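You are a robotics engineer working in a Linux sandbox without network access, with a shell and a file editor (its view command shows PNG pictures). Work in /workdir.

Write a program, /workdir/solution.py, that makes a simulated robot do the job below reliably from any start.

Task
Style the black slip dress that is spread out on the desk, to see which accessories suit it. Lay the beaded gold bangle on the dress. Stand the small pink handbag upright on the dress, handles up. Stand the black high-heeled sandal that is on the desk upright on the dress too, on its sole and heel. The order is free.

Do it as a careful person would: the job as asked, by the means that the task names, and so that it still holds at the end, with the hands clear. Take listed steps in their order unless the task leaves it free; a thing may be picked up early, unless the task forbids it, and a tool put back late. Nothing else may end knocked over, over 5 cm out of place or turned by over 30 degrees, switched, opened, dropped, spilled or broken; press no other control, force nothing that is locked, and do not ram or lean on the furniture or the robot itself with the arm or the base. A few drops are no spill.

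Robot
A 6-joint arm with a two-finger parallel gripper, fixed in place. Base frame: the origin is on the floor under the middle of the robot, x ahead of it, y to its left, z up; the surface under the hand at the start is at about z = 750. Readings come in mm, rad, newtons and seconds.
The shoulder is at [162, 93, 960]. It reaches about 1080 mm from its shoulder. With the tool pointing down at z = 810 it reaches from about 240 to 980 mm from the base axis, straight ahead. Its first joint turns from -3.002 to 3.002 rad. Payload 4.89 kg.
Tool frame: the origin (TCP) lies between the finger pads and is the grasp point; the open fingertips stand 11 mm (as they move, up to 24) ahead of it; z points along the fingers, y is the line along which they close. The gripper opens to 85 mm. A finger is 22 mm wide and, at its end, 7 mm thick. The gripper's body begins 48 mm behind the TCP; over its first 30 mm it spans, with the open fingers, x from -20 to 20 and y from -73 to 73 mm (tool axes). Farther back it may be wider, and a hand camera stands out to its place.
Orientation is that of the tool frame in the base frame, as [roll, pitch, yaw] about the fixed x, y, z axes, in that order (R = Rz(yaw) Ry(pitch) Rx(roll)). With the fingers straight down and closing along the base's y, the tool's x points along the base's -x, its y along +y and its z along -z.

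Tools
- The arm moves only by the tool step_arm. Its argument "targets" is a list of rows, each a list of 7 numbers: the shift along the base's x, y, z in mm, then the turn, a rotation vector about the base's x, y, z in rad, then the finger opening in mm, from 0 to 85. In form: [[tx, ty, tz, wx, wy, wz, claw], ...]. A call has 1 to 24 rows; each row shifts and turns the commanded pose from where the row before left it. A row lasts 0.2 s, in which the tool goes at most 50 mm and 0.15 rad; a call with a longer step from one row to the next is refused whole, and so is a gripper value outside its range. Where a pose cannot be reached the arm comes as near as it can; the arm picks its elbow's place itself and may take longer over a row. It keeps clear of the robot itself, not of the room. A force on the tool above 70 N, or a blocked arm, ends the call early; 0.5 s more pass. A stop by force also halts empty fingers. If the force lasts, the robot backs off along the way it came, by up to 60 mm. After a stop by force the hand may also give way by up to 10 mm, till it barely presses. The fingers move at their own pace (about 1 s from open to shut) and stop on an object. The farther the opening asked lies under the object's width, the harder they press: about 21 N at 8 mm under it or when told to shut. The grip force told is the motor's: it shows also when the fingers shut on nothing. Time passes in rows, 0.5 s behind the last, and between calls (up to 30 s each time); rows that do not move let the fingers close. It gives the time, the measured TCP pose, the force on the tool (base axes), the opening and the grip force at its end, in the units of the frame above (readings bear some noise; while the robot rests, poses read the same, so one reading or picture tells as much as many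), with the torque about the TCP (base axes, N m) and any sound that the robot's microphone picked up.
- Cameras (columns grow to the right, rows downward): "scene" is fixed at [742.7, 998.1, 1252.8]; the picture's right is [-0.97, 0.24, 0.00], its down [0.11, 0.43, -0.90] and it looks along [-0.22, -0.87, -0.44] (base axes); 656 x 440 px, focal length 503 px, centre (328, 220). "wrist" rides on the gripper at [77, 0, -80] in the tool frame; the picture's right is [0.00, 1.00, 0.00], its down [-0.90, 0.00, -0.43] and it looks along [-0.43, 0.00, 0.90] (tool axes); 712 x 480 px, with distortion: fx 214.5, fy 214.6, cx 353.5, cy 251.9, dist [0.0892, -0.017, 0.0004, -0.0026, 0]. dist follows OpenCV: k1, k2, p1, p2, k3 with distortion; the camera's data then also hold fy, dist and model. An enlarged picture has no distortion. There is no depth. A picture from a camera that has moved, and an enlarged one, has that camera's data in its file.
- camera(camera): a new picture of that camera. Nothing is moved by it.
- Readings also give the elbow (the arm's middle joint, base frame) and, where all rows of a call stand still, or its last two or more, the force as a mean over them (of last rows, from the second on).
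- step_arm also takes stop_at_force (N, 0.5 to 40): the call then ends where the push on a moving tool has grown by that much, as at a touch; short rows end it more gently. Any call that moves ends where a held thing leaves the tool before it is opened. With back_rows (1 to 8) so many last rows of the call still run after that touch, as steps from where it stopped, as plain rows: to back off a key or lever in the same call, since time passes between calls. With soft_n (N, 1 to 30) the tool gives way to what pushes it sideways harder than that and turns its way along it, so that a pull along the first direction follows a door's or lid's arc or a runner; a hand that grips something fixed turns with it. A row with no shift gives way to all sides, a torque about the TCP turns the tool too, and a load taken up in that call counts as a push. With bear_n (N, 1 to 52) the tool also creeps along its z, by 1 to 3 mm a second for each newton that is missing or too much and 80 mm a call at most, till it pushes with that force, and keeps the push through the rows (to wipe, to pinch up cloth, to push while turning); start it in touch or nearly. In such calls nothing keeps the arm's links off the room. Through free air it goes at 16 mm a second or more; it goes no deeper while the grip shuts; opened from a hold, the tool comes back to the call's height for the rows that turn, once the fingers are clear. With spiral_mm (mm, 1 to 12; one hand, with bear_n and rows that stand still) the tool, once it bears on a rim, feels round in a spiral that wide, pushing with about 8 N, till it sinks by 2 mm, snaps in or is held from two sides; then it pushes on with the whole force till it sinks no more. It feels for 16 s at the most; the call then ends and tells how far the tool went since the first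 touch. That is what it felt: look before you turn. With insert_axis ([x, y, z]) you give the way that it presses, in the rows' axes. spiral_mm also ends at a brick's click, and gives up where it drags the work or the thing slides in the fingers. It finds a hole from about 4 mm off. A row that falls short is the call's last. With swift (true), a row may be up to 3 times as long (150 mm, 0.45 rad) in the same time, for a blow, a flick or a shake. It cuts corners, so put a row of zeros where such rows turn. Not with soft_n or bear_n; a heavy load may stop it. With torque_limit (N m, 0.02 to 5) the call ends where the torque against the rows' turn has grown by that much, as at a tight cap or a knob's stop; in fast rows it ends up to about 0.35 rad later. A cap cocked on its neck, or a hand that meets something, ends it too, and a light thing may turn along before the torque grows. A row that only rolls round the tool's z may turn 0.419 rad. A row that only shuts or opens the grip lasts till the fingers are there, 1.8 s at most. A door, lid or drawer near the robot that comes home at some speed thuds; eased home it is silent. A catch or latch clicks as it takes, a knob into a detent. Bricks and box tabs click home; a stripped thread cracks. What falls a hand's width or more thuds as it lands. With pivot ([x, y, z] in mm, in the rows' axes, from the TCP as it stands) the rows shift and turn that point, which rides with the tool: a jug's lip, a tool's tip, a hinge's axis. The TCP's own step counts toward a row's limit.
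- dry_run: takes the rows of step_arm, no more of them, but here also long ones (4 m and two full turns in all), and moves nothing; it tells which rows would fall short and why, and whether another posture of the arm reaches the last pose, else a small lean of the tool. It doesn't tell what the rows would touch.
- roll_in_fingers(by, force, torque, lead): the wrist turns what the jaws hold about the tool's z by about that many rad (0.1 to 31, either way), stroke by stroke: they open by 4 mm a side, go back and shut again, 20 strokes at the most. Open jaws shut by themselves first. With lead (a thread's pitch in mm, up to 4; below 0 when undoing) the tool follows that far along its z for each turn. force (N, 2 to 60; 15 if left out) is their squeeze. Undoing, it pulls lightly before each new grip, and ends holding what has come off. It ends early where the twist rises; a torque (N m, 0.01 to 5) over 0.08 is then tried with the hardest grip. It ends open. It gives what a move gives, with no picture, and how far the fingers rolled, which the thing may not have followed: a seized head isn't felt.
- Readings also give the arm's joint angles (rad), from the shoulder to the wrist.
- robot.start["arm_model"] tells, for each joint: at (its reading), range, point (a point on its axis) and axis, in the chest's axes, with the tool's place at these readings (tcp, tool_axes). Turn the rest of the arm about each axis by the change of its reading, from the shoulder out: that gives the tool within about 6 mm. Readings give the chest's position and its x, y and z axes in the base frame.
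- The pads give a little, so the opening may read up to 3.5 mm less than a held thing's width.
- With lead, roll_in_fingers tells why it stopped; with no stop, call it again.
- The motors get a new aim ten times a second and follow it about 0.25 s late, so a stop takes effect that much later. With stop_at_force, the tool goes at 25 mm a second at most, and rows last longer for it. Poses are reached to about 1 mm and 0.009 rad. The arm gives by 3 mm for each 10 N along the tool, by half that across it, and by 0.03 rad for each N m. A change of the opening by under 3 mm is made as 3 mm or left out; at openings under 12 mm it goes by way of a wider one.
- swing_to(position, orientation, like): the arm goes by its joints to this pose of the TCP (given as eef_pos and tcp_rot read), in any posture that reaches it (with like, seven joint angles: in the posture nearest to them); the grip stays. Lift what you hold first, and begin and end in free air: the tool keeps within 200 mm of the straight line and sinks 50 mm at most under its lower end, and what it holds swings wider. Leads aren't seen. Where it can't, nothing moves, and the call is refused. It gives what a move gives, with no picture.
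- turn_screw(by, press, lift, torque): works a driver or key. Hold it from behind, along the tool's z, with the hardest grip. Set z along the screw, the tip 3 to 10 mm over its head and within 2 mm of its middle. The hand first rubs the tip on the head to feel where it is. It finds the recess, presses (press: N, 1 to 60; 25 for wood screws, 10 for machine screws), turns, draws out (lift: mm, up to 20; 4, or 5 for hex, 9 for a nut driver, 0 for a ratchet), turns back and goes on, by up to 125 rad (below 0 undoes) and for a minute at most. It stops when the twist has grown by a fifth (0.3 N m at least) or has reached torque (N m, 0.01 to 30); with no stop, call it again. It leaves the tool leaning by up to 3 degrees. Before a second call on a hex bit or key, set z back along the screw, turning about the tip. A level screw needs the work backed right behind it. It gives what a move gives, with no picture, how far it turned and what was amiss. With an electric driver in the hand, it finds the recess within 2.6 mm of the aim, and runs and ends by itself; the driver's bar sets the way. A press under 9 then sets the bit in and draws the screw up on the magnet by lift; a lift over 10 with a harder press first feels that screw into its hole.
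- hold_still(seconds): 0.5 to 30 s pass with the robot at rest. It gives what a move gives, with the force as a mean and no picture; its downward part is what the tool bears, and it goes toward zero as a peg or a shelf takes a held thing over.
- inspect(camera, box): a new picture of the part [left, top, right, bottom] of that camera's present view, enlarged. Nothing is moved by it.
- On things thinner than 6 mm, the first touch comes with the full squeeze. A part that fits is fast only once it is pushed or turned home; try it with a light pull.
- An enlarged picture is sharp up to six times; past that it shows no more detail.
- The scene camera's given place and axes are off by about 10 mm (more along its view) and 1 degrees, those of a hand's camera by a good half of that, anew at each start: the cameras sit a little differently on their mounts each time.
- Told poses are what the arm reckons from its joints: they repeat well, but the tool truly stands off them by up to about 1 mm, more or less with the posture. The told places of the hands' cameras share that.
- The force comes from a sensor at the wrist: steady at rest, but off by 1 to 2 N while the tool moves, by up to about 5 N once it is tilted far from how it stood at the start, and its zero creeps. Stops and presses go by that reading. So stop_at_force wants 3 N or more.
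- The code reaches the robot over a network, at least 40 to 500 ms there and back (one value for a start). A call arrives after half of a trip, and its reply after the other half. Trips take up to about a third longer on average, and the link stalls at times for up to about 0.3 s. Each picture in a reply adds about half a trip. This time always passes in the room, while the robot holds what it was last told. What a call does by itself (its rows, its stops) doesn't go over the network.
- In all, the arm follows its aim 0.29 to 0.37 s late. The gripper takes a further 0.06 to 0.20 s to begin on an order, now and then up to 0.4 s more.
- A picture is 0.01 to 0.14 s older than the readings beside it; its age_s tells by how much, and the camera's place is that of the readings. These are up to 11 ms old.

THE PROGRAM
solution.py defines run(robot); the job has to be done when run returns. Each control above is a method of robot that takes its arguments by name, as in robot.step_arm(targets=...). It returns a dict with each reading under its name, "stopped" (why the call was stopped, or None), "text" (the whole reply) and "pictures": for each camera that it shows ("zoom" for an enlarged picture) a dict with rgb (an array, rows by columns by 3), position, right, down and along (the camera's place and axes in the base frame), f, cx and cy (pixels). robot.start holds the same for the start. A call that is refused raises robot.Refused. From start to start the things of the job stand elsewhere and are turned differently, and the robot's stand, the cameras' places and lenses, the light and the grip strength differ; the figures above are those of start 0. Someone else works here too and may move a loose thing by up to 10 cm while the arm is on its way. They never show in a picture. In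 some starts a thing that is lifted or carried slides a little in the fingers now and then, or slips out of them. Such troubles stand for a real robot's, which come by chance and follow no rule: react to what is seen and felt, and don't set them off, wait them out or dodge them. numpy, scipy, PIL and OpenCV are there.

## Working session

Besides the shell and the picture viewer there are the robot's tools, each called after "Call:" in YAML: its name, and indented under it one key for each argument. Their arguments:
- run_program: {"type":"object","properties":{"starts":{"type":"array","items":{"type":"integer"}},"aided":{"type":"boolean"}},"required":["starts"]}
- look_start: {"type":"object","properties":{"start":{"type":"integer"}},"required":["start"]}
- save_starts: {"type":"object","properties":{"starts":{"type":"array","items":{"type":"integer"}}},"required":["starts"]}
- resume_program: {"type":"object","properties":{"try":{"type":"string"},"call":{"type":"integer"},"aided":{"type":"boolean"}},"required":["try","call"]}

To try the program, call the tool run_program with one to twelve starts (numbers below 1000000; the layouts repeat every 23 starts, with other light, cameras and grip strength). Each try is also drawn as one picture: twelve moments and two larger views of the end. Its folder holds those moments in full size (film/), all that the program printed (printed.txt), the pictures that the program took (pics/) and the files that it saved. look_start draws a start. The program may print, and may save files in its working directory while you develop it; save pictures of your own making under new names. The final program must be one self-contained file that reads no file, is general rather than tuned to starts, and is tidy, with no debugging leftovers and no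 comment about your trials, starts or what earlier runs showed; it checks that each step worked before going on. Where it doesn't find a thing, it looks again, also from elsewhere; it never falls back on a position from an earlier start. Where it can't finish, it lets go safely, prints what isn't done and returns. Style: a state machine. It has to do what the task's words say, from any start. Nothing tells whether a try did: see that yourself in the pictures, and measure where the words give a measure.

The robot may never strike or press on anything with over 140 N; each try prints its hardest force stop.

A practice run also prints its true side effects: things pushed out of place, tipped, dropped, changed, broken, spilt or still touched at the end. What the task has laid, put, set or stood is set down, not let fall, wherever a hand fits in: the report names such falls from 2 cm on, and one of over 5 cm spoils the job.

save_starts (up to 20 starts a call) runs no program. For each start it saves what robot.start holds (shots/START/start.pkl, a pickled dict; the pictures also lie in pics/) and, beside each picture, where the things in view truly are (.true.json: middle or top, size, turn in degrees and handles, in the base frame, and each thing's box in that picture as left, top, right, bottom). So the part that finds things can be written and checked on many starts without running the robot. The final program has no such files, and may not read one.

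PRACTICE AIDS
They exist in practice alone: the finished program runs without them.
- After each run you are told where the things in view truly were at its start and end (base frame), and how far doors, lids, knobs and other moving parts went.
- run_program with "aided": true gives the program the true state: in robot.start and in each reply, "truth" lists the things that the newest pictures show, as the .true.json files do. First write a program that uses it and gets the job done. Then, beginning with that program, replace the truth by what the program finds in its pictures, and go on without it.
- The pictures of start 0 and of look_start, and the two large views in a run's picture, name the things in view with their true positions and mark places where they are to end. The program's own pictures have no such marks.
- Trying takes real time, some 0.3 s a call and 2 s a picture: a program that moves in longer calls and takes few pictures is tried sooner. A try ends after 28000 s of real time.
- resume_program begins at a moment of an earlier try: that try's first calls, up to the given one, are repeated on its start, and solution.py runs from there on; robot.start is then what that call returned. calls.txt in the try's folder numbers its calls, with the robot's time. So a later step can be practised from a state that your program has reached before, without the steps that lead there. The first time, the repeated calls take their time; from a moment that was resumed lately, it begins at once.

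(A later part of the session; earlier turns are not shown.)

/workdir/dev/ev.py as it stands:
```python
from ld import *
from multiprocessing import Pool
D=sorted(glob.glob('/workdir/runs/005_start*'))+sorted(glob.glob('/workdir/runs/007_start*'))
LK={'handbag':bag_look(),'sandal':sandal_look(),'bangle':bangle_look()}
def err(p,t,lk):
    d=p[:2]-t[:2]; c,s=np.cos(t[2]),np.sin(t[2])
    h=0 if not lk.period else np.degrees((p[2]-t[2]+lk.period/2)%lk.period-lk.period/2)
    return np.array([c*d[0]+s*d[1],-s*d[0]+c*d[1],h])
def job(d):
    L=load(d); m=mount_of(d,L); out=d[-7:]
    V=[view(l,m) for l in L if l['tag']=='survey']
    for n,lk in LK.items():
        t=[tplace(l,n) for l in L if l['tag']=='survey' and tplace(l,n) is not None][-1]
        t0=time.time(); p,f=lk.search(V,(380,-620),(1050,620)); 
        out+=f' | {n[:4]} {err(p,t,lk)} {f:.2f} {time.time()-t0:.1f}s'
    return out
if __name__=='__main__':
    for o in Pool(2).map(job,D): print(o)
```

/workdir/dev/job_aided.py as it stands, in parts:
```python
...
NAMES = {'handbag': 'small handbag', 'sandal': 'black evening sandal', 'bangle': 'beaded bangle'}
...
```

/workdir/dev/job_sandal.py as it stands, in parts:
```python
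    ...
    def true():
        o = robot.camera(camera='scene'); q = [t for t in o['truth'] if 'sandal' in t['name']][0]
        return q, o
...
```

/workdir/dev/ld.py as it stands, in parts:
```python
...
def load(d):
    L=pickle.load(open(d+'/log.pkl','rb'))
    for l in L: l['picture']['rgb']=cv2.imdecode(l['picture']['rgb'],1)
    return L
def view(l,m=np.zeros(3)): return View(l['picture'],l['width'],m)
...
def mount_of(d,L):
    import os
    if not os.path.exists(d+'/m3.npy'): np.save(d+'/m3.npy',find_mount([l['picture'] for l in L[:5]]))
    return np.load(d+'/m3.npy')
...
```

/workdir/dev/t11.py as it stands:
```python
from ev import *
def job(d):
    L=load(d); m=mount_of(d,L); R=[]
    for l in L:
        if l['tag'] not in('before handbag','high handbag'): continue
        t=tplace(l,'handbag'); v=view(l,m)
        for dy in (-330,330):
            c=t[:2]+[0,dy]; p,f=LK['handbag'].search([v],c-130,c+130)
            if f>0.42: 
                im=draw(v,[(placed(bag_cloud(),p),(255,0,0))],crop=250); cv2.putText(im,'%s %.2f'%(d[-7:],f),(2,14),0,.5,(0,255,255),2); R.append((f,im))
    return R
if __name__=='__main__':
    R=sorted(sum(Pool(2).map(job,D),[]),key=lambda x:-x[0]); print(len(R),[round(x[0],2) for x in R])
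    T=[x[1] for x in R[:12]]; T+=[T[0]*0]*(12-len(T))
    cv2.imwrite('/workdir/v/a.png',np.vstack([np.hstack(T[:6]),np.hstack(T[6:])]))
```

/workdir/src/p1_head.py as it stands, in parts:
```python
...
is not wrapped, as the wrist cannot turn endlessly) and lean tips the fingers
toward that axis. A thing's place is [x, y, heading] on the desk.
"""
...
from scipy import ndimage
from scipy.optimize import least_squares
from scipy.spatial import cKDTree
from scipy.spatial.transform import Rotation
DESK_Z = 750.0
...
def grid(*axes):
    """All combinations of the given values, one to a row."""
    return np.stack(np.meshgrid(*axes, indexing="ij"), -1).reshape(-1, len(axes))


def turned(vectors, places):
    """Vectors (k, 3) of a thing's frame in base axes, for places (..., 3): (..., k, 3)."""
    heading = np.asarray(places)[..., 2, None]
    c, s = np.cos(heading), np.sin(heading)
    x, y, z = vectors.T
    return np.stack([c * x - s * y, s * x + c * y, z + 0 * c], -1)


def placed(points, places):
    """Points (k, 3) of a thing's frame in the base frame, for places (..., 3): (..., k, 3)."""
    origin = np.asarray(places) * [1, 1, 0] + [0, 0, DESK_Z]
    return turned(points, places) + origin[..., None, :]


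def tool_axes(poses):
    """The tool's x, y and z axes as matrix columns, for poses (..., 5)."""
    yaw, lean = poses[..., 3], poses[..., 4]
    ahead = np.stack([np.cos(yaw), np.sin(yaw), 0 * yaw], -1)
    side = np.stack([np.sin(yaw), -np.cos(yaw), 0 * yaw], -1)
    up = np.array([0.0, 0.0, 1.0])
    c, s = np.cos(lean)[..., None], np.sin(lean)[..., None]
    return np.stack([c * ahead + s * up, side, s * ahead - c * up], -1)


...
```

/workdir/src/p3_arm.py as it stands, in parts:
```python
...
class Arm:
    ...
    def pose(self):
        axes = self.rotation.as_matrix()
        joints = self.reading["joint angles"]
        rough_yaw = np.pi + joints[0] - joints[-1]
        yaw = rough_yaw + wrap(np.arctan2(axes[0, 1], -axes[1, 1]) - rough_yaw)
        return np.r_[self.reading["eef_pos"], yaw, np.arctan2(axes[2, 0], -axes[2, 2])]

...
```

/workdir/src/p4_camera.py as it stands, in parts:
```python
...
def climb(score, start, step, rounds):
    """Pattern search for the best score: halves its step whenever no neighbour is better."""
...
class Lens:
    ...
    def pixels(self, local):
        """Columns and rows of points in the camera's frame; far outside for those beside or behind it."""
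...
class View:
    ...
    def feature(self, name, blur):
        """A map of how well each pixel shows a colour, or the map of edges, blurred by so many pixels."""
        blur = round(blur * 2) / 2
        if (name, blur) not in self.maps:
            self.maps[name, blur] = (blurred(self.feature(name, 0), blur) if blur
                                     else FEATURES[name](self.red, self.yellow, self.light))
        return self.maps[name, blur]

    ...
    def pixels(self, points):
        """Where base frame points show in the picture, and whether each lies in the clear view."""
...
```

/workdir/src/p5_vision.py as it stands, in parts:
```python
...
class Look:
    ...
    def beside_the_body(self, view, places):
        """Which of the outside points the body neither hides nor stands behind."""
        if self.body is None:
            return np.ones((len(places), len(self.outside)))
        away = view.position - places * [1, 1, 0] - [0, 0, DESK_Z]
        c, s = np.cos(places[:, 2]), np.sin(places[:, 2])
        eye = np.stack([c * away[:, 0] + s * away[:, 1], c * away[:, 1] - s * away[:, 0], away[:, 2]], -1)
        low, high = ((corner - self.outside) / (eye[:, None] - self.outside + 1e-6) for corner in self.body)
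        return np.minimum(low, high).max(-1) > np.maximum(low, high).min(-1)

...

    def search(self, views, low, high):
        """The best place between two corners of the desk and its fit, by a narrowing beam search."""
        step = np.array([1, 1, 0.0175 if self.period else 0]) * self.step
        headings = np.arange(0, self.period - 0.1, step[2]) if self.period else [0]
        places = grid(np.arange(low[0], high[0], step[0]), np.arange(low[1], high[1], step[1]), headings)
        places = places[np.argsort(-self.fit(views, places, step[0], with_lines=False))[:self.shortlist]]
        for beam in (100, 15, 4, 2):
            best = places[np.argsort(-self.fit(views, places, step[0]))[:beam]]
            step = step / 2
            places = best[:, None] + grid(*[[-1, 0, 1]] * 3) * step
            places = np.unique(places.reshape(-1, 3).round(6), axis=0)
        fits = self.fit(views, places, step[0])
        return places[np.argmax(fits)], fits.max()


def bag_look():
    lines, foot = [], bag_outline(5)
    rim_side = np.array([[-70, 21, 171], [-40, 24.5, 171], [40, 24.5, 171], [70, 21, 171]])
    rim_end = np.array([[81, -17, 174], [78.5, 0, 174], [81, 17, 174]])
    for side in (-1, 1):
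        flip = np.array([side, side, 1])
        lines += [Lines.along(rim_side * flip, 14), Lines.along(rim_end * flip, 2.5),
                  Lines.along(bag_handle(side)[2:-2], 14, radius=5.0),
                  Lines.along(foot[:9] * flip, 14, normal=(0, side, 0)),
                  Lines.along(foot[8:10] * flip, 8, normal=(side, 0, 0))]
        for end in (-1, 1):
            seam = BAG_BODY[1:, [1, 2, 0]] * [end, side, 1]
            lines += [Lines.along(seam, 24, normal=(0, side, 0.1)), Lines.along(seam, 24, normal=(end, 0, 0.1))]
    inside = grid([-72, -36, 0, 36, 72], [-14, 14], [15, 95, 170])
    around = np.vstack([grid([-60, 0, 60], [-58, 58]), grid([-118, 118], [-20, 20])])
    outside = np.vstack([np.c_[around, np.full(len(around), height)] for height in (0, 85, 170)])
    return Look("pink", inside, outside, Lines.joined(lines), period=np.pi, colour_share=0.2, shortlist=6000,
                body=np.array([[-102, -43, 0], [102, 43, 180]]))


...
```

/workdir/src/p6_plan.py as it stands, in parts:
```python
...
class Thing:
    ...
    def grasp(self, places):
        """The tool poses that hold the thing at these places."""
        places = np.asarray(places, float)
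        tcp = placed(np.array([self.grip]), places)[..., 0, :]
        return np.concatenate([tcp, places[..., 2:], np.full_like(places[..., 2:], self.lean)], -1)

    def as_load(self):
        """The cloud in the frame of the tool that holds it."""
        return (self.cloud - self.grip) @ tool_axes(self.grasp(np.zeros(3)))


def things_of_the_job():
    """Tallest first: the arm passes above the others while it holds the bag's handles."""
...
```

```bash
cd /workdir/dev; cat > t12.py <<'E'
from ev import *
import json
TH={t.name:t for t in things_of_the_job()}
for d in D:
    L=pickle.load(open(d+'/log.pkl','rb')); s=int(d.split('start')[1])%23
    T0={}
    for f in glob.glob(f'/workdir/shots/{s}/pics/*.true.json'):
        j=json.load(open(f)); j=j if isinstance(j,list) else j.get('things',j)
        for q in j: T0[q['name']]=q
    out=''
    for l in L:
        for n,q in l['truth'].items():
            if 'centre' not in q: continue
            if n in T0 and 'centre' in T0[n] and not l['tag'].startswith(('held','left')) and np.linalg.norm(np.subtract(q['centre'],T0[n]['centre']))>4: out+=f"\n     MOVED {l['tag']} {n} {np.subtract(q['centre'],T0[n]['centre'])}"
            T0[n]=q
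        if l['tag'].startswith('held') and '007' in d:
            n=l['tag'].split()[1]; q=l['truth'].get(NAMES[n])
            if q: out+=f" {n[:2]}:{q['foot_top_z'][0]-750-(l['pose'][2]-750-TH[n].grip[2]):.0f}/{q['tilt']}"
    print(d[-7:],out)
E
python3 t12.py
```

```text
_start0 
_start1 
_start4 
_start5 
_start7 
_start9 
start23  ha:-1/0 ha:-3/1 ha:-2/1 sa:0/0 sa:-1/0 sa:-1/0 ba:-3/0 ba:-2/0 ba:-3/1
start24  ha:-4/2 ha:-9/2 ha:-8/1 sa:0/0 sa:-0/0 sa:-1/0 ba:-1/0 ba:-9/7 ba:-2/2
start25  ha:-2/1 ha:-33/0 ha:-2/1 ha:-4/1 ha:-3/1 sa:0/0 sa:-32/1 sa:-32/1 ba:-2/0 ba:-8/4 ba:-2/1
start26  ha:-5/3 ha:-7/5 ha:-1/1 sa:0/0 sa:-6/3 sa:-1/0 ba:-2/1 ba:-3/1 ba:-2/1
start27  ha:-0/0 ha:-5/2 ha:-5/2 sa:1/0 sa:1/0 sa:1/0 ba:-2/0 ba:-2/0 ba:-1/0
start28  ha:-1/1 ha:-3/1 ha:-3/1 sa:-0/0 sa:-68/80
start29  ha:-1/1 ha:-5/3 ha:-1/1 sa:-1/0 sa:-1/0 sa:-1/0 ba:-2/1 ba:-11/9 ba:-10/8
start30  ha:-32/0 ha:-5/2 ha:-7/2 ha:-5/1 sa:-1/1 sa:-1/0 sa:-0/0 ba:-1/0 ba:-3/2 ba:-1/0
start31  ha:-2/1 ha:-7/3 ha:-2/1 sa:-0/0 sa:-2/1 sa:-0/0 ba:-1/1 ba:-1/1 ba:-1/1
start32  ha:-3/1 ha:-5/3 ha:-2/1 sa:-1/1 sa:-32/1 sa:-1/1 sa:-1/1 sa:1/0 ba:-2/0 ba:-6/4 ba:-1/0
start33  ha:-1/0 ha:-4/2 ha:-3/1 sa:-0/0 sa:-1/1 sa:-0/0 ba:-3/1 ba:-2/1 ba:-2/1
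start34  ha:-2/1 ha:-7/3 ha:-2/1 sa:-1/0 sa:-1/1 sa:0/1 ba:-1/0 ba:-2/1 ba:0/2
```

```bash
cd /workdir; python3 - <<'E'
s=open('src/p1_head.py').read()
a=s.index('def turned'); b=s.index('def tool_axes')
s=s[:a]+'''def turned(vectors, places):
    """Vectors (k, 3) of a thing's frame in base axes, for any number of places: (..., k, 3)."""
    x, y, z = vectors.T
    if places.shape[-1] > 3:
        c, s = np.cos(places[..., 4, None]), np.sin(places[..., 4, None])
        x, z = c * x + s * z, c * z - s * x
    c, s = np.cos(places[..., 2, None]), np.sin(places[..., 2, None])
    return np.stack([c * x - s * y, s * x + c * y, z + 0 * c], -1)


def origins(places):
    lift = places[..., 3] if places.shape[-1] > 3 else 0 * places[..., 0]
    return np.stack([places[..., 0], places[..., 1], DESK_Z + lift], -1)


def placed(points, places):
    """Points (k, 3) of a thing's frame in the base frame, for any number of places: (..., k, 3)."""
    return turned(points, places) + origins(places)[..., None, :]


'''+s[b:]
s=s.replace("from scipy.optimize import least_squares\n","")
s=s.replace("A thing's place is [x, y, heading] on the desk.","A thing's place is [x, y, heading] on the desk; in the hand,\nits lift and pitch follow.")
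open('src/p1_head.py','w').write(s)
s=open('src/p5_vision.py').read()
s=s.replace("view.position - places * [1, 1, 0] - [0, 0, DESK_Z]","view.position - origins(places)")
a=s.index('    def search'); b=s.index('def bag_look')
s=s[:a]+'''    def search(self, views, centre, spread):
        """The best place within a spread of a centre and its fit, by a narrowing beam search."""
        step = np.array([1, 1, 0.0175]) * self.step
        counts = np.round(np.minimum(spread, [np.inf, np.inf, self.period / 2]) / step)
        places = centre + grid(*(np.arange(-count, count + 1) for count in counts)) * step
        places = places[np.argsort(-self.fit(views, places, step[0], with_lines=False))[:self.shortlist]]
        neighbours = grid([-1, 0, 1], [-1, 0, 1], [-1, 0, 1] if self.period else [0])
        for beam in (100, 15, 4, 2):
            best = places[np.argsort(-self.fit(views, places, step[0]))[:beam]]
            step = step / 2
            places = np.unique((best[:, None] + neighbours * step).reshape(-1, 3).round(6), axis=0)
        fits = self.fit(views, places, step[0])
        return places[np.argmax(fits)], fits.max()

    def follow(self, view, place):
        """The best place near a place in the hand, and its fit."""
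        for step in (8.0, 3.0):
            steps = np.array([1, 1, 0.008, 1, 0.008]) * step / 2
            place, fit = climb(lambda places: self.fit([view], places, step), place, steps, 2)
        return place, fit


'''+s[b:]
open('src/p5_vision.py','w').write(s)
E
cd dev; sed -i 's/lk.search(V,(380,-620),(1050,620))/lk.search(V,np.array([715,0,0.]),(335,620,9))/' ev.py; sed -i 's/search(\[v\],c-130,c+130)/search([v],np.r_[c,0],(130,130,9))/g' ev2.py t11.py
cat > t13.py <<'E'
from ev import *
TH={t.name:t for t in things_of_the_job()}
def job(d):
    L=load(d); m=mount_of(d,L); R=[]
    for l in L:
        if l['tag'].startswith('held'):
            n=l['tag'].split()[1]; q=l['truth'].get(NAMES[n]); th=TH[n]; pose=l['pose']
            if not q: continue
            p=np.array([0,0,pose[3],0,0]); o=pose[:3]-turned(np.array([th.grip]),p)[0]; p[:2]=o[:2]; p[3]=o[2]-750
            t0=time.time(); p2,f=LK[n].follow(view(l,m),p)
            low=placed(th.cloud,p2)[:,2].min()-placed(th.cloud,p)[:,2].min()
            R.append(f"{n[:2]} {d[-2:]} true {q['foot_top_z'][0]-750-p[3]:4.0f}/{q['tilt']} est {low:5.1f} lift {p2[3]-p[3]:5.1f} pitch {np.degrees(p2[4]):5.1f} fit {f:.2f} {time.time()-t0:.1f}s")
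    return R
if __name__=='__main__':
    R=sorted(sum(Pool(2).map(job,D[6:]),[]),key=lambda x:x[:2]); 
    for i in range(0,len(R),2): print(' || '.join(R[i:i+2]))
E
python3 t13.py
```

```text
ba 23 true   -3/0 est  -1.5 lift  -1.0 pitch   0.8 fit 0.92 0.1s || ba 23 true   -2/0 est   3.1 lift   4.8 pitch  -2.5 fit 0.78 0.1s
ba 23 true   -3/1 est  -1.7 lift   0.8 pitch  -3.7 fit 0.87 0.1s || ba 24 true   -1/0 est   2.0 lift   2.5 pitch  -0.7 fit 0.74 0.1s
ba 24 true   -9/7 est  -3.0 lift  -1.2 pitch   2.6 fit 0.83 0.1s || ba 24 true   -2/2 est   2.2 lift   4.0 pitch  -2.8 fit 0.92 0.1s
ba 25 true   -2/0 est   6.2 lift   7.5 pitch  -1.9 fit 0.94 0.1s || ba 25 true   -8/4 est   1.5 lift   1.5 pitch   0.0 fit 0.88 0.1s
ba 25 true   -2/1 est   6.3 lift   6.5 pitch  -0.2 fit 0.95 0.1s || ba 26 true   -2/1 est   3.0 lift   4.8 pitch   2.6 fit 0.88 0.1s
ba 26 true   -3/1 est -19.4 lift  -9.8 pitch  14.4 fit 0.97 0.2s || ba 26 true   -2/1 est -18.2 lift -11.5 pitch  10.1 fit 1.06 0.1s
ba 27 true   -2/0 est -19.2 lift -11.2 pitch  11.9 fit 0.98 0.2s || ba 27 true   -2/0 est   0.5 lift   2.8 pitch   3.4 fit 0.85 0.1s
ba 27 true   -1/0 est   2.2 lift   4.0 pitch  -2.8 fit 0.89 0.1s || ba 29 true   -2/1 est -11.7 lift  -6.5 pitch   7.8 fit 0.94 0.1s
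ba 29 true  -11/9 est  -3.4 lift  -3.2 pitch  -0.2 fit 0.94 0.1s || ba 29 true  -10/8 est  -6.7 lift  -5.5 pitch  -1.8 fit 0.98 0.1s
ba 30 true   -1/0 est   7.4 lift   8.0 pitch   0.9 fit 0.81 0.1s || ba 30 true   -3/2 est   6.1 lift   6.8 pitch  -1.0 fit 0.78 0.1s
ba 30 true   -1/0 est   1.5 lift   3.8 pitch  -3.4 fit 0.85 0.1s || ba 31 true   -1/1 est -24.8 lift -15.2 pitch  14.3 fit 0.75 0.2s
ba 31 true   -1/1 est   0.5 lift   1.8 pitch  -1.8 fit 0.85 0.1s || ba 31 true   -1/1 est  -0.7 lift   0.5 pitch  -1.8 fit 0.93 0.1s
ba 32 true   -2/0 est -15.2 lift  -7.5 pitch  11.6 fit 1.05 0.1s || ba 32 true   -6/4 est -24.1 lift -16.0 pitch  12.1 fit 0.90 0.2s
ba 32 true   -1/0 est -21.6 lift -11.8 pitch  14.8 fit 0.86 0.2s || ba 33 true   -3/1 est   1.4 lift   3.2 pitch   2.9 fit 0.87 0.1s
ba 33 true   -2/1 est   5.9 lift   7.0 pitch   1.6 fit 0.85 0.1s || ba 33 true   -2/1 est   3.6 lift   4.0 pitch  -0.6 fit 0.92 0.1s
ba 34 true   -1/0 est -16.8 lift -10.2 pitch   9.9 fit 0.95 0.1s || ba 34 true   -2/1 est   5.9 lift   6.0 pitch  -0.1 fit 0.78 0.1s
ba 34 true    0/2 est  -9.7 lift  -2.5 pitch  10.9 fit 0.90 0.1s || ha 23 true   -1/0 est  -4.2 lift  -3.2 pitch   0.6 fit 0.86 0.2s
ha 23 true   -3/1 est -17.4 lift -12.8 pitch   2.9 fit 0.81 0.3s || ha 23 true   -2/1 est  -6.6 lift  -5.5 pitch  -0.7 fit 0.87 0.2s
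ha 24 true   -4/2 est -11.7 lift  -7.0 pitch   2.9 fit 0.87 0.3s || ha 24 true   -9/2 est -14.0 lift -11.0 pitch   1.8 fit 0.93 0.3s
ha 24 true   -8/1 est  -8.5 lift  -5.0 pitch   2.2 fit 1.06 0.2s || ha 25 true   -2/1 est -13.1 lift  -6.0 pitch   4.4 fit 0.95 0.3s
ha 25 true  -33/0 est  -7.0 lift  -3.5 pitch   2.2 fit 0.42 0.3s || ha 25 true   -2/1 est -12.1 lift  -5.2 pitch   4.2 fit 0.97 0.3s
ha 25 true   -4/1 est -16.5 lift -13.5 pitch  -1.8 fit 0.89 0.3s || ha 25 true   -3/1 est -17.6 lift  -4.0 pitch   8.4 fit 0.88 0.3s
ha 26 true   -5/3 est  -4.4 lift  -4.0 pitch  -0.2 fit 0.78 0.3s || ha 26 true   -7/5 est -19.9 lift  -4.0 pitch   9.9 fit 0.87 0.5s
ha 26 true   -1/1 est   1.0 lift   7.0 pitch   3.7 fit 0.86 0.2s || ha 27 true   -0/0 est -11.5 lift  -1.5 pitch   6.2 fit 0.95 0.3s
ha 27 true   -5/2 est -24.1 lift -14.2 pitch   6.1 fit 1.00 0.3s || ha 27 true   -5/2 est  -2.6 lift  -2.2 pitch   0.2 fit 1.05 0.3s
ha 28 true   -1/1 est  -0.9 lift  -0.5 pitch   0.2 fit 0.92 0.1s || ha 28 true   -3/1 est  -0.9 lift   0.2 pitch   0.7 fit 0.94 0.2s
ha 28 true   -3/1 est  -2.5 lift  -1.0 pitch   0.9 fit 1.00 0.2s || ha 29 true   -1/1 est  -7.7 lift  -1.8 pitch   3.7 fit 0.88 0.2s
ha 29 true   -5/3 est  -8.3 lift   1.0 pitch   5.7 fit 0.97 0.3s || ha 29 true   -1/1 est  -6.1 lift   0.2 pitch   3.9 fit 1.04 0.2s
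ha 30 true  -32/0 est -26.0 lift -16.0 pitch   6.2 fit 0.85 0.3s || ha 30 true   -5/2 est  -4.7 lift  -1.0 pitch   2.3 fit 0.87 0.3s
ha 30 true   -7/2 est -13.3 lift  -1.8 pitch   7.1 fit 0.87 0.3s || ha 30 true   -5/1 est -12.7 lift  -2.2 pitch   6.4 fit 0.87 0.3s
ha 31 true   -2/1 est  -1.7 lift  -1.5 pitch   0.1 fit 0.94 0.2s || ha 31 true   -7/3 est  -4.0 lift   2.5 pitch   4.0 fit 0.91 0.2s
ha 31 true   -2/1 est  -5.7 lift  -0.5 pitch   3.2 fit 0.97 0.3s || ha 32 true   -3/1 est  -6.8 lift  -3.2 pitch   2.2 fit 0.79 0.2s
ha 32 true   -5/3 est  -7.1 lift   0.0 pitch   4.4 fit 0.97 0.2s || ha 32 true   -2/1 est  -6.6 lift  -1.2 pitch   3.3 fit 0.93 0.2s
ha 33 true   -1/0 est   0.8 lift   2.2 pitch   0.9 fit 0.94 0.2s || ha 33 true   -4/2 est  -5.2 lift  -2.2 pitch   1.8 fit 0.90 0.2s
ha 33 true   -3/1 est  -2.8 lift  -2.2 pitch   0.3 fit 0.90 0.2s || ha 34 true   -2/1 est -10.9 lift  -2.5 pitch   5.2 fit 1.04 0.3s
ha 34 true   -7/3 est -14.4 lift  -4.8 pitch   6.0 fit 0.99 0.3s || ha 34 true   -2/1 est -12.7 lift  -3.8 pitch   5.5 fit 1.02 0.3s
sa 23 true    0/0 est  -7.7 lift  -1.2 pitch  -3.8 fit 0.95 0.2s || sa 23 true   -1/0 est  -6.0 lift  -1.5 pitch  -2.6 fit 0.91 0.2s
sa 23 true   -1/0 est  -8.3 lift  -0.8 pitch  -4.5 fit 0.97 0.2s || sa 24 true    0/0 est  -8.3 lift   2.0 pitch  -6.1 fit 0.91 0.2s
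sa 24 true   -0/0 est -12.2 lift   2.0 pitch  -8.4 fit 0.87 0.2s || sa 24 true   -1/0 est  -6.6 lift   0.0 pitch  -3.9 fit 0.99 0.2s
sa 25 true    0/0 est  -7.6 lift   0.0 pitch  -4.5 fit 0.88 0.2s || sa 25 true  -32/1 est -34.4 lift -29.5 pitch  -2.9 fit 0.83 0.2s
sa 25 true  -32/1 est -24.0 lift -23.2 pitch  -0.5 fit 0.83 0.2s || sa 26 true    0/0 est  -4.4 lift   1.2 pitch  -3.3 fit 0.88 0.2s
sa 26 true   -6/3 est  -9.7 lift  -0.8 pitch  -5.3 fit 0.86 0.2s || sa 26 true   -1/0 est  -6.2 lift   0.0 pitch  -3.7 fit 1.02 0.2s
sa 27 true    1/0 est -15.9 lift   0.0 pitch  -9.4 fit 0.93 0.2s || sa 27 true    1/0 est  -0.7 lift   1.0 pitch  -1.0 fit 0.81 0.2s
sa 27 true    1/0 est   1.0 lift   2.0 pitch  -0.6 fit 0.88 0.2s || sa 28 true   -0/0 est  -8.5 lift  -0.8 pitch  -4.6 fit 0.90 0.2s
sa 28 true  -68/80 est -23.4 lift  -2.2 pitch -12.5 fit 0.13 0.3s || sa 29 true   -1/0 est  -6.9 lift  -2.2 pitch  -2.8 fit 0.93 0.1s
sa 29 true   -1/0 est  -4.4 lift  -1.5 pitch  -1.7 fit 0.86 0.1s || sa 29 true   -1/0 est  -5.4 lift  -0.8 pitch  -2.8 fit 0.92 0.2s
sa 30 true   -1/1 est  -8.0 lift   0.0 pitch  -4.7 fit 0.92 0.2s || sa 30 true   -1/0 est  -3.9 lift   0.0 pitch  -2.3 fit 0.85 0.2s
sa 30 true   -0/0 est  -3.7 lift   0.8 pitch  -2.6 fit 0.93 0.1s || sa 31 true   -0/0 est   1.6 lift   2.5 pitch   0.9 fit 0.76 0.1s
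sa 31 true   -2/1 est  -6.4 lift   0.0 pitch  -3.8 fit 0.87 0.2s || sa 31 true   -0/0 est  -8.6 lift   0.8 pitch  -5.5 fit 0.97 0.1s
sa 32 true   -1/1 est  -0.2 lift   1.8 pitch   1.4 fit 0.91 0.1s || sa 32 true  -32/1 est -29.1 lift -28.5 pitch  -0.3 fit 1.19 0.3s
sa 32 true   -1/1 est   5.2 lift   7.8 pitch  -1.5 fit 0.82 0.2s || sa 32 true   -1/1 est  -8.1 lift   2.8 pitch  -6.4 fit 0.85 0.2s
sa 32 true    1/0 est  -7.2 lift   0.0 pitch  -4.2 fit 0.92 0.1s || sa 33 true   -0/0 est  -8.5 lift  -0.8 pitch  -4.6 fit 0.92 0.2s
sa 33 true   -1/1 est -11.4 lift  -0.8 pitch  -6.3 fit 0.85 0.2s || sa 33 true   -0/0 est -14.0 lift   0.0 pitch  -8.3 fit 0.99 0.2s
sa 34 true   -1/0 est  -6.4 lift   0.0 pitch  -3.8 fit 0.95 0.2s || sa 34 true   -1/1 est  -4.6 lift   2.8 pitch  -4.4 fit 0.85 0.2s
sa 34 true    0/1 est  -4.2 lift   2.0 pitch  -3.7 fit 0.95 0.2s
```

```bash
cd /workdir/dev; cat > t14.py <<'E'
from ev import *
TH={t.name:t for t in things_of_the_job()}
def job(d):
    L=load(d); m=mount_of(d,L); R=[]; ref=None
    for l in L:
        if l['tag'].startswith('at'): ref=None
        if l['tag'].startswith('held'):
            n=l['tag'].split()[1]; q=l['truth'].get(NAMES[n]); th=TH[n]; pose=l['pose']
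            if not q: continue
            v=view(l,m); f=v.feature(LK[n].colour,1.0).clip(0)
            if ref is None:
                P=pose[:3]+th.as_load()@tool_axes(pose).T; uv,ok=v.pixels(P)
                roi=np.zeros(f.shape,np.uint8); cv2.fillConvexPoly(roi,cv2.convexHull(uv[ok].astype(np.int32)),1); roi=(roi>0)&v.clear
                ref=f; continue
            ch=abs(f-ref)[roi].sum()/ref[roi].sum()
            R.append(f"{n[:2]} {d[-2:]} true {q['foot_top_z'][0]-(pose[2]-th.grip[2]):4.0f}/{q['tilt']:2d} change {ch:.3f} w {l['width']}")
    return R
if __name__=='__main__':
    R=sorted(sum(Pool(2).map(job,D[6:]),[]),key=lambda x:x[:2]); 
    for i in range(0,len(R),3): print(' || '.join(R[i:i+3]))
E
python3 t14.py
```

```text
ba 23 true   -2/ 0 change 0.166 w 13.1 || ba 23 true   -3/ 1 change 0.364 w 13.1 || ba 24 true   -9/ 7 change 0.573 w 15.5
ba 24 true   -2/ 2 change 0.235 w 15.5 || ba 25 true   -8/ 4 change 0.240 w 15.6 || ba 25 true   -2/ 1 change 0.110 w 15.6
ba 26 true   -3/ 1 change 0.166 w 11.2 || ba 26 true   -2/ 1 change 0.211 w 11.2 || ba 27 true   -2/ 0 change 0.154 w 13.2
ba 27 true   -1/ 0 change 0.200 w 13.2 || ba 29 true  -11/ 9 change 0.424 w 15.7 || ba 29 true  -10/ 8 change 0.381 w 15.7
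ba 30 true   -3/ 2 change 0.211 w 15.5 || ba 30 true   -1/ 0 change 0.200 w 15.5 || ba 31 true   -1/ 1 change 0.512 w 13.9
ba 31 true   -1/ 1 change 0.573 w 13.5 || ba 32 true   -6/ 4 change 0.245 w 11.1 || ba 32 true   -1/ 0 change 0.192 w 11.1
ba 33 true   -2/ 1 change 0.167 w 15.6 || ba 33 true   -2/ 1 change 0.209 w 15.6 || ba 34 true   -2/ 1 change 0.127 w 13.2
ba 34 true    0/ 2 change 0.375 w 11.5 || ha 23 true   -3/ 1 change 0.116 w 54.4 || ha 23 true   -2/ 1 change 0.120 w 54.4
ha 24 true   -9/ 2 change 0.290 w 54.1 || ha 24 true   -8/ 1 change 0.373 w 54.1 || ha 25 true  -33/ 0 change 0.652 w 0.0
ha 25 true   -4/ 1 change 0.536 w 54.0 || ha 25 true   -3/ 1 change 0.403 w 54.0 || ha 26 true   -7/ 5 change 0.412 w 54.4
ha 26 true   -1/ 1 change 0.350 w 54.4 || ha 27 true   -5/ 2 change 0.365 w 54.0 || ha 27 true   -5/ 2 change 0.406 w 54.0
ha 28 true   -3/ 1 change 0.117 w 54.0 || ha 28 true   -3/ 1 change 0.121 w 54.0 || ha 29 true   -5/ 3 change 0.082 w 54.3
ha 29 true   -1/ 1 change 0.063 w 54.3 || ha 30 true   -7/ 2 change 0.384 w 54.0 || ha 30 true   -5/ 1 change 0.322 w 54.0
ha 31 true   -7/ 3 change 0.499 w 54.5 || ha 31 true   -2/ 1 change 0.394 w 54.5 || ha 32 true   -5/ 3 change 0.499 w 54.0
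ha 32 true   -2/ 1 change 0.515 w 54.0 || ha 33 true   -4/ 2 change 0.158 w 54.4 || ha 33 true   -3/ 1 change 0.143 w 54.4
ha 34 true   -7/ 3 change 0.145 w 54.0 || ha 34 true   -2/ 1 change 0.102 w 54.0 || sa 23 true   -1/ 0 change 0.006 w 57.0
sa 23 true   -1/ 0 change 0.004 w 57.0 || sa 24 true   -0/ 0 change 0.062 w 56.8 || sa 24 true   -1/ 0 change 0.122 w 56.8
sa 25 true  -32/ 1 change 0.485 w 55.6 || sa 25 true  -32/ 1 change 0.483 w 55.6 || sa 26 true   -6/ 3 change 0.067 w 56.8
sa 26 true   -1/ 0 change 0.035 w 56.8 || sa 27 true    1/ 0 change 0.030 w 56.8 || sa 27 true    1/ 0 change 0.035 w 56.8
sa 28 true  -68/80 change 0.998 w 8.4 || sa 29 true   -1/ 0 change 0.006 w 56.7 || sa 29 true   -1/ 0 change 0.014 w 56.7
sa 30 true   -1/ 0 change 0.007 w 57.0 || sa 30 true   -0/ 0 change 0.012 w 57.0 || sa 31 true   -2/ 1 change 0.198 w 56.8
sa 31 true   -0/ 0 change 0.229 w 56.8 || sa 32 true  -32/ 1 change 0.553 w 0.0 || sa 32 true   -1/ 1 change 0.018 w 57.0
sa 32 true    1/ 0 change 0.033 w 57.0 || sa 33 true   -1/ 1 change 0.066 w 56.8 || sa 33 true   -0/ 0 change 0.051 w 56.8
sa 34 true   -1/ 1 change 0.053 w 57.6 || sa 34 true    0/ 1 change 0.053 w 57.6
```

```bash
cd /workdir/dev; cat > t15.py <<'E'
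from ev import *
TH={t.name:t for t in things_of_the_job()}
def job(d):
    L=load(d); m=mount_of(d,L); R=[]; ref=None; ims=[]
    for l in L:
        if l['tag'].startswith('at'): ref=None
        if l['tag'].startswith('held sandal'):
            n=l['tag'].split()[1]; q=l['truth'].get(NAMES[n]); th=TH[n]; pose=l['pose']
            if not q: continue
            v=view(l,m)
            if ref is None:
                P=pose[:3]+((np.array([[20,-1.5,51.]])-th.grip)@tool_axes(th.grasp(np.zeros(3))))@tool_axes(pose).T; uv,ok=v.pixels(P); c=tuple(map(float,uv[0]))
                ref=cv2.getRectSubPix(v.light,(60,70),c); im=v.rgb[...,::-1].copy(); cv2.rectangle(im,(int(c[0]-30),int(c[1]-35)),(int(c[0]+30),int(c[1]+35)),(0,255,0)); ims.append(im); continue
            mt=cv2.matchTemplate(cv2.getRectSubPix(v.light,(60,170),c),ref,cv2.TM_CCOEFF_NORMED)[:,0]
            R.append(f"{d[-2:]} true {q['foot_top_z'][0]-(pose[2]-th.grip[2]):4.0f}/{q['tilt']:2d} shift {mt.argmax()-50} ncc {mt.max():.2f}")
            ims.append(v.rgb[...,::-1])
    return R,ims[:2]
if __name__=='__main__':
    X=Pool(2).map(job,D[6:]); R=sum([x[0] for x in X],[])
    for i in range(0,len(R),3): print(' || '.join(R[i:i+3]))
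    cv2.imwrite('/workdir/v/a.png',cv2.resize(np.vstack([np.hstack(X[2][1]+X[3][1]),np.hstack(X[8][1]+X[5][1])]),None,fx=.55,fy=.55,interpolation=cv2.INTER_AREA))
E
python3 t15.py
```

```text
23 true   -1/ 0 shift 0 ncc 1.00 || 23 true   -1/ 0 shift 0 ncc 1.00 || 24 true   -0/ 0 shift 0 ncc 1.00
24 true   -1/ 0 shift 1 ncc 1.00 || 25 true  -32/ 1 shift 29 ncc 0.58 || 25 true  -32/ 1 shift 29 ncc 0.58
26 true   -6/ 3 shift 5 ncc 0.97 || 26 true   -1/ 0 shift -3 ncc 0.98 || 27 true    1/ 0 shift 0 ncc 0.99
27 true    1/ 0 shift 1 ncc 0.99 || 28 true  -68/80 shift 13 ncc 0.28 || 29 true   -1/ 0 shift 0 ncc 0.99
29 true   -1/ 0 shift 0 ncc 0.99 || 30 true   -1/ 0 shift 0 ncc 0.99 || 30 true   -0/ 0 shift 2 ncc 0.99
31 true   -2/ 1 shift 1 ncc 0.96 || 31 true   -0/ 0 shift 2 ncc 0.96 || 32 true  -32/ 1 shift -28 ncc 0.80
32 true   -1/ 1 shift 0 ncc 0.99 || 32 true    1/ 0 shift -1 ncc 0.98 || 33 true   -1/ 1 shift 0 ncc 0.99
33 true   -0/ 0 shift 0 ncc 0.99 || 34 true   -1/ 1 shift 2 ncc 0.99 || 34 true    0/ 1 shift 2 ncc 0.99
```

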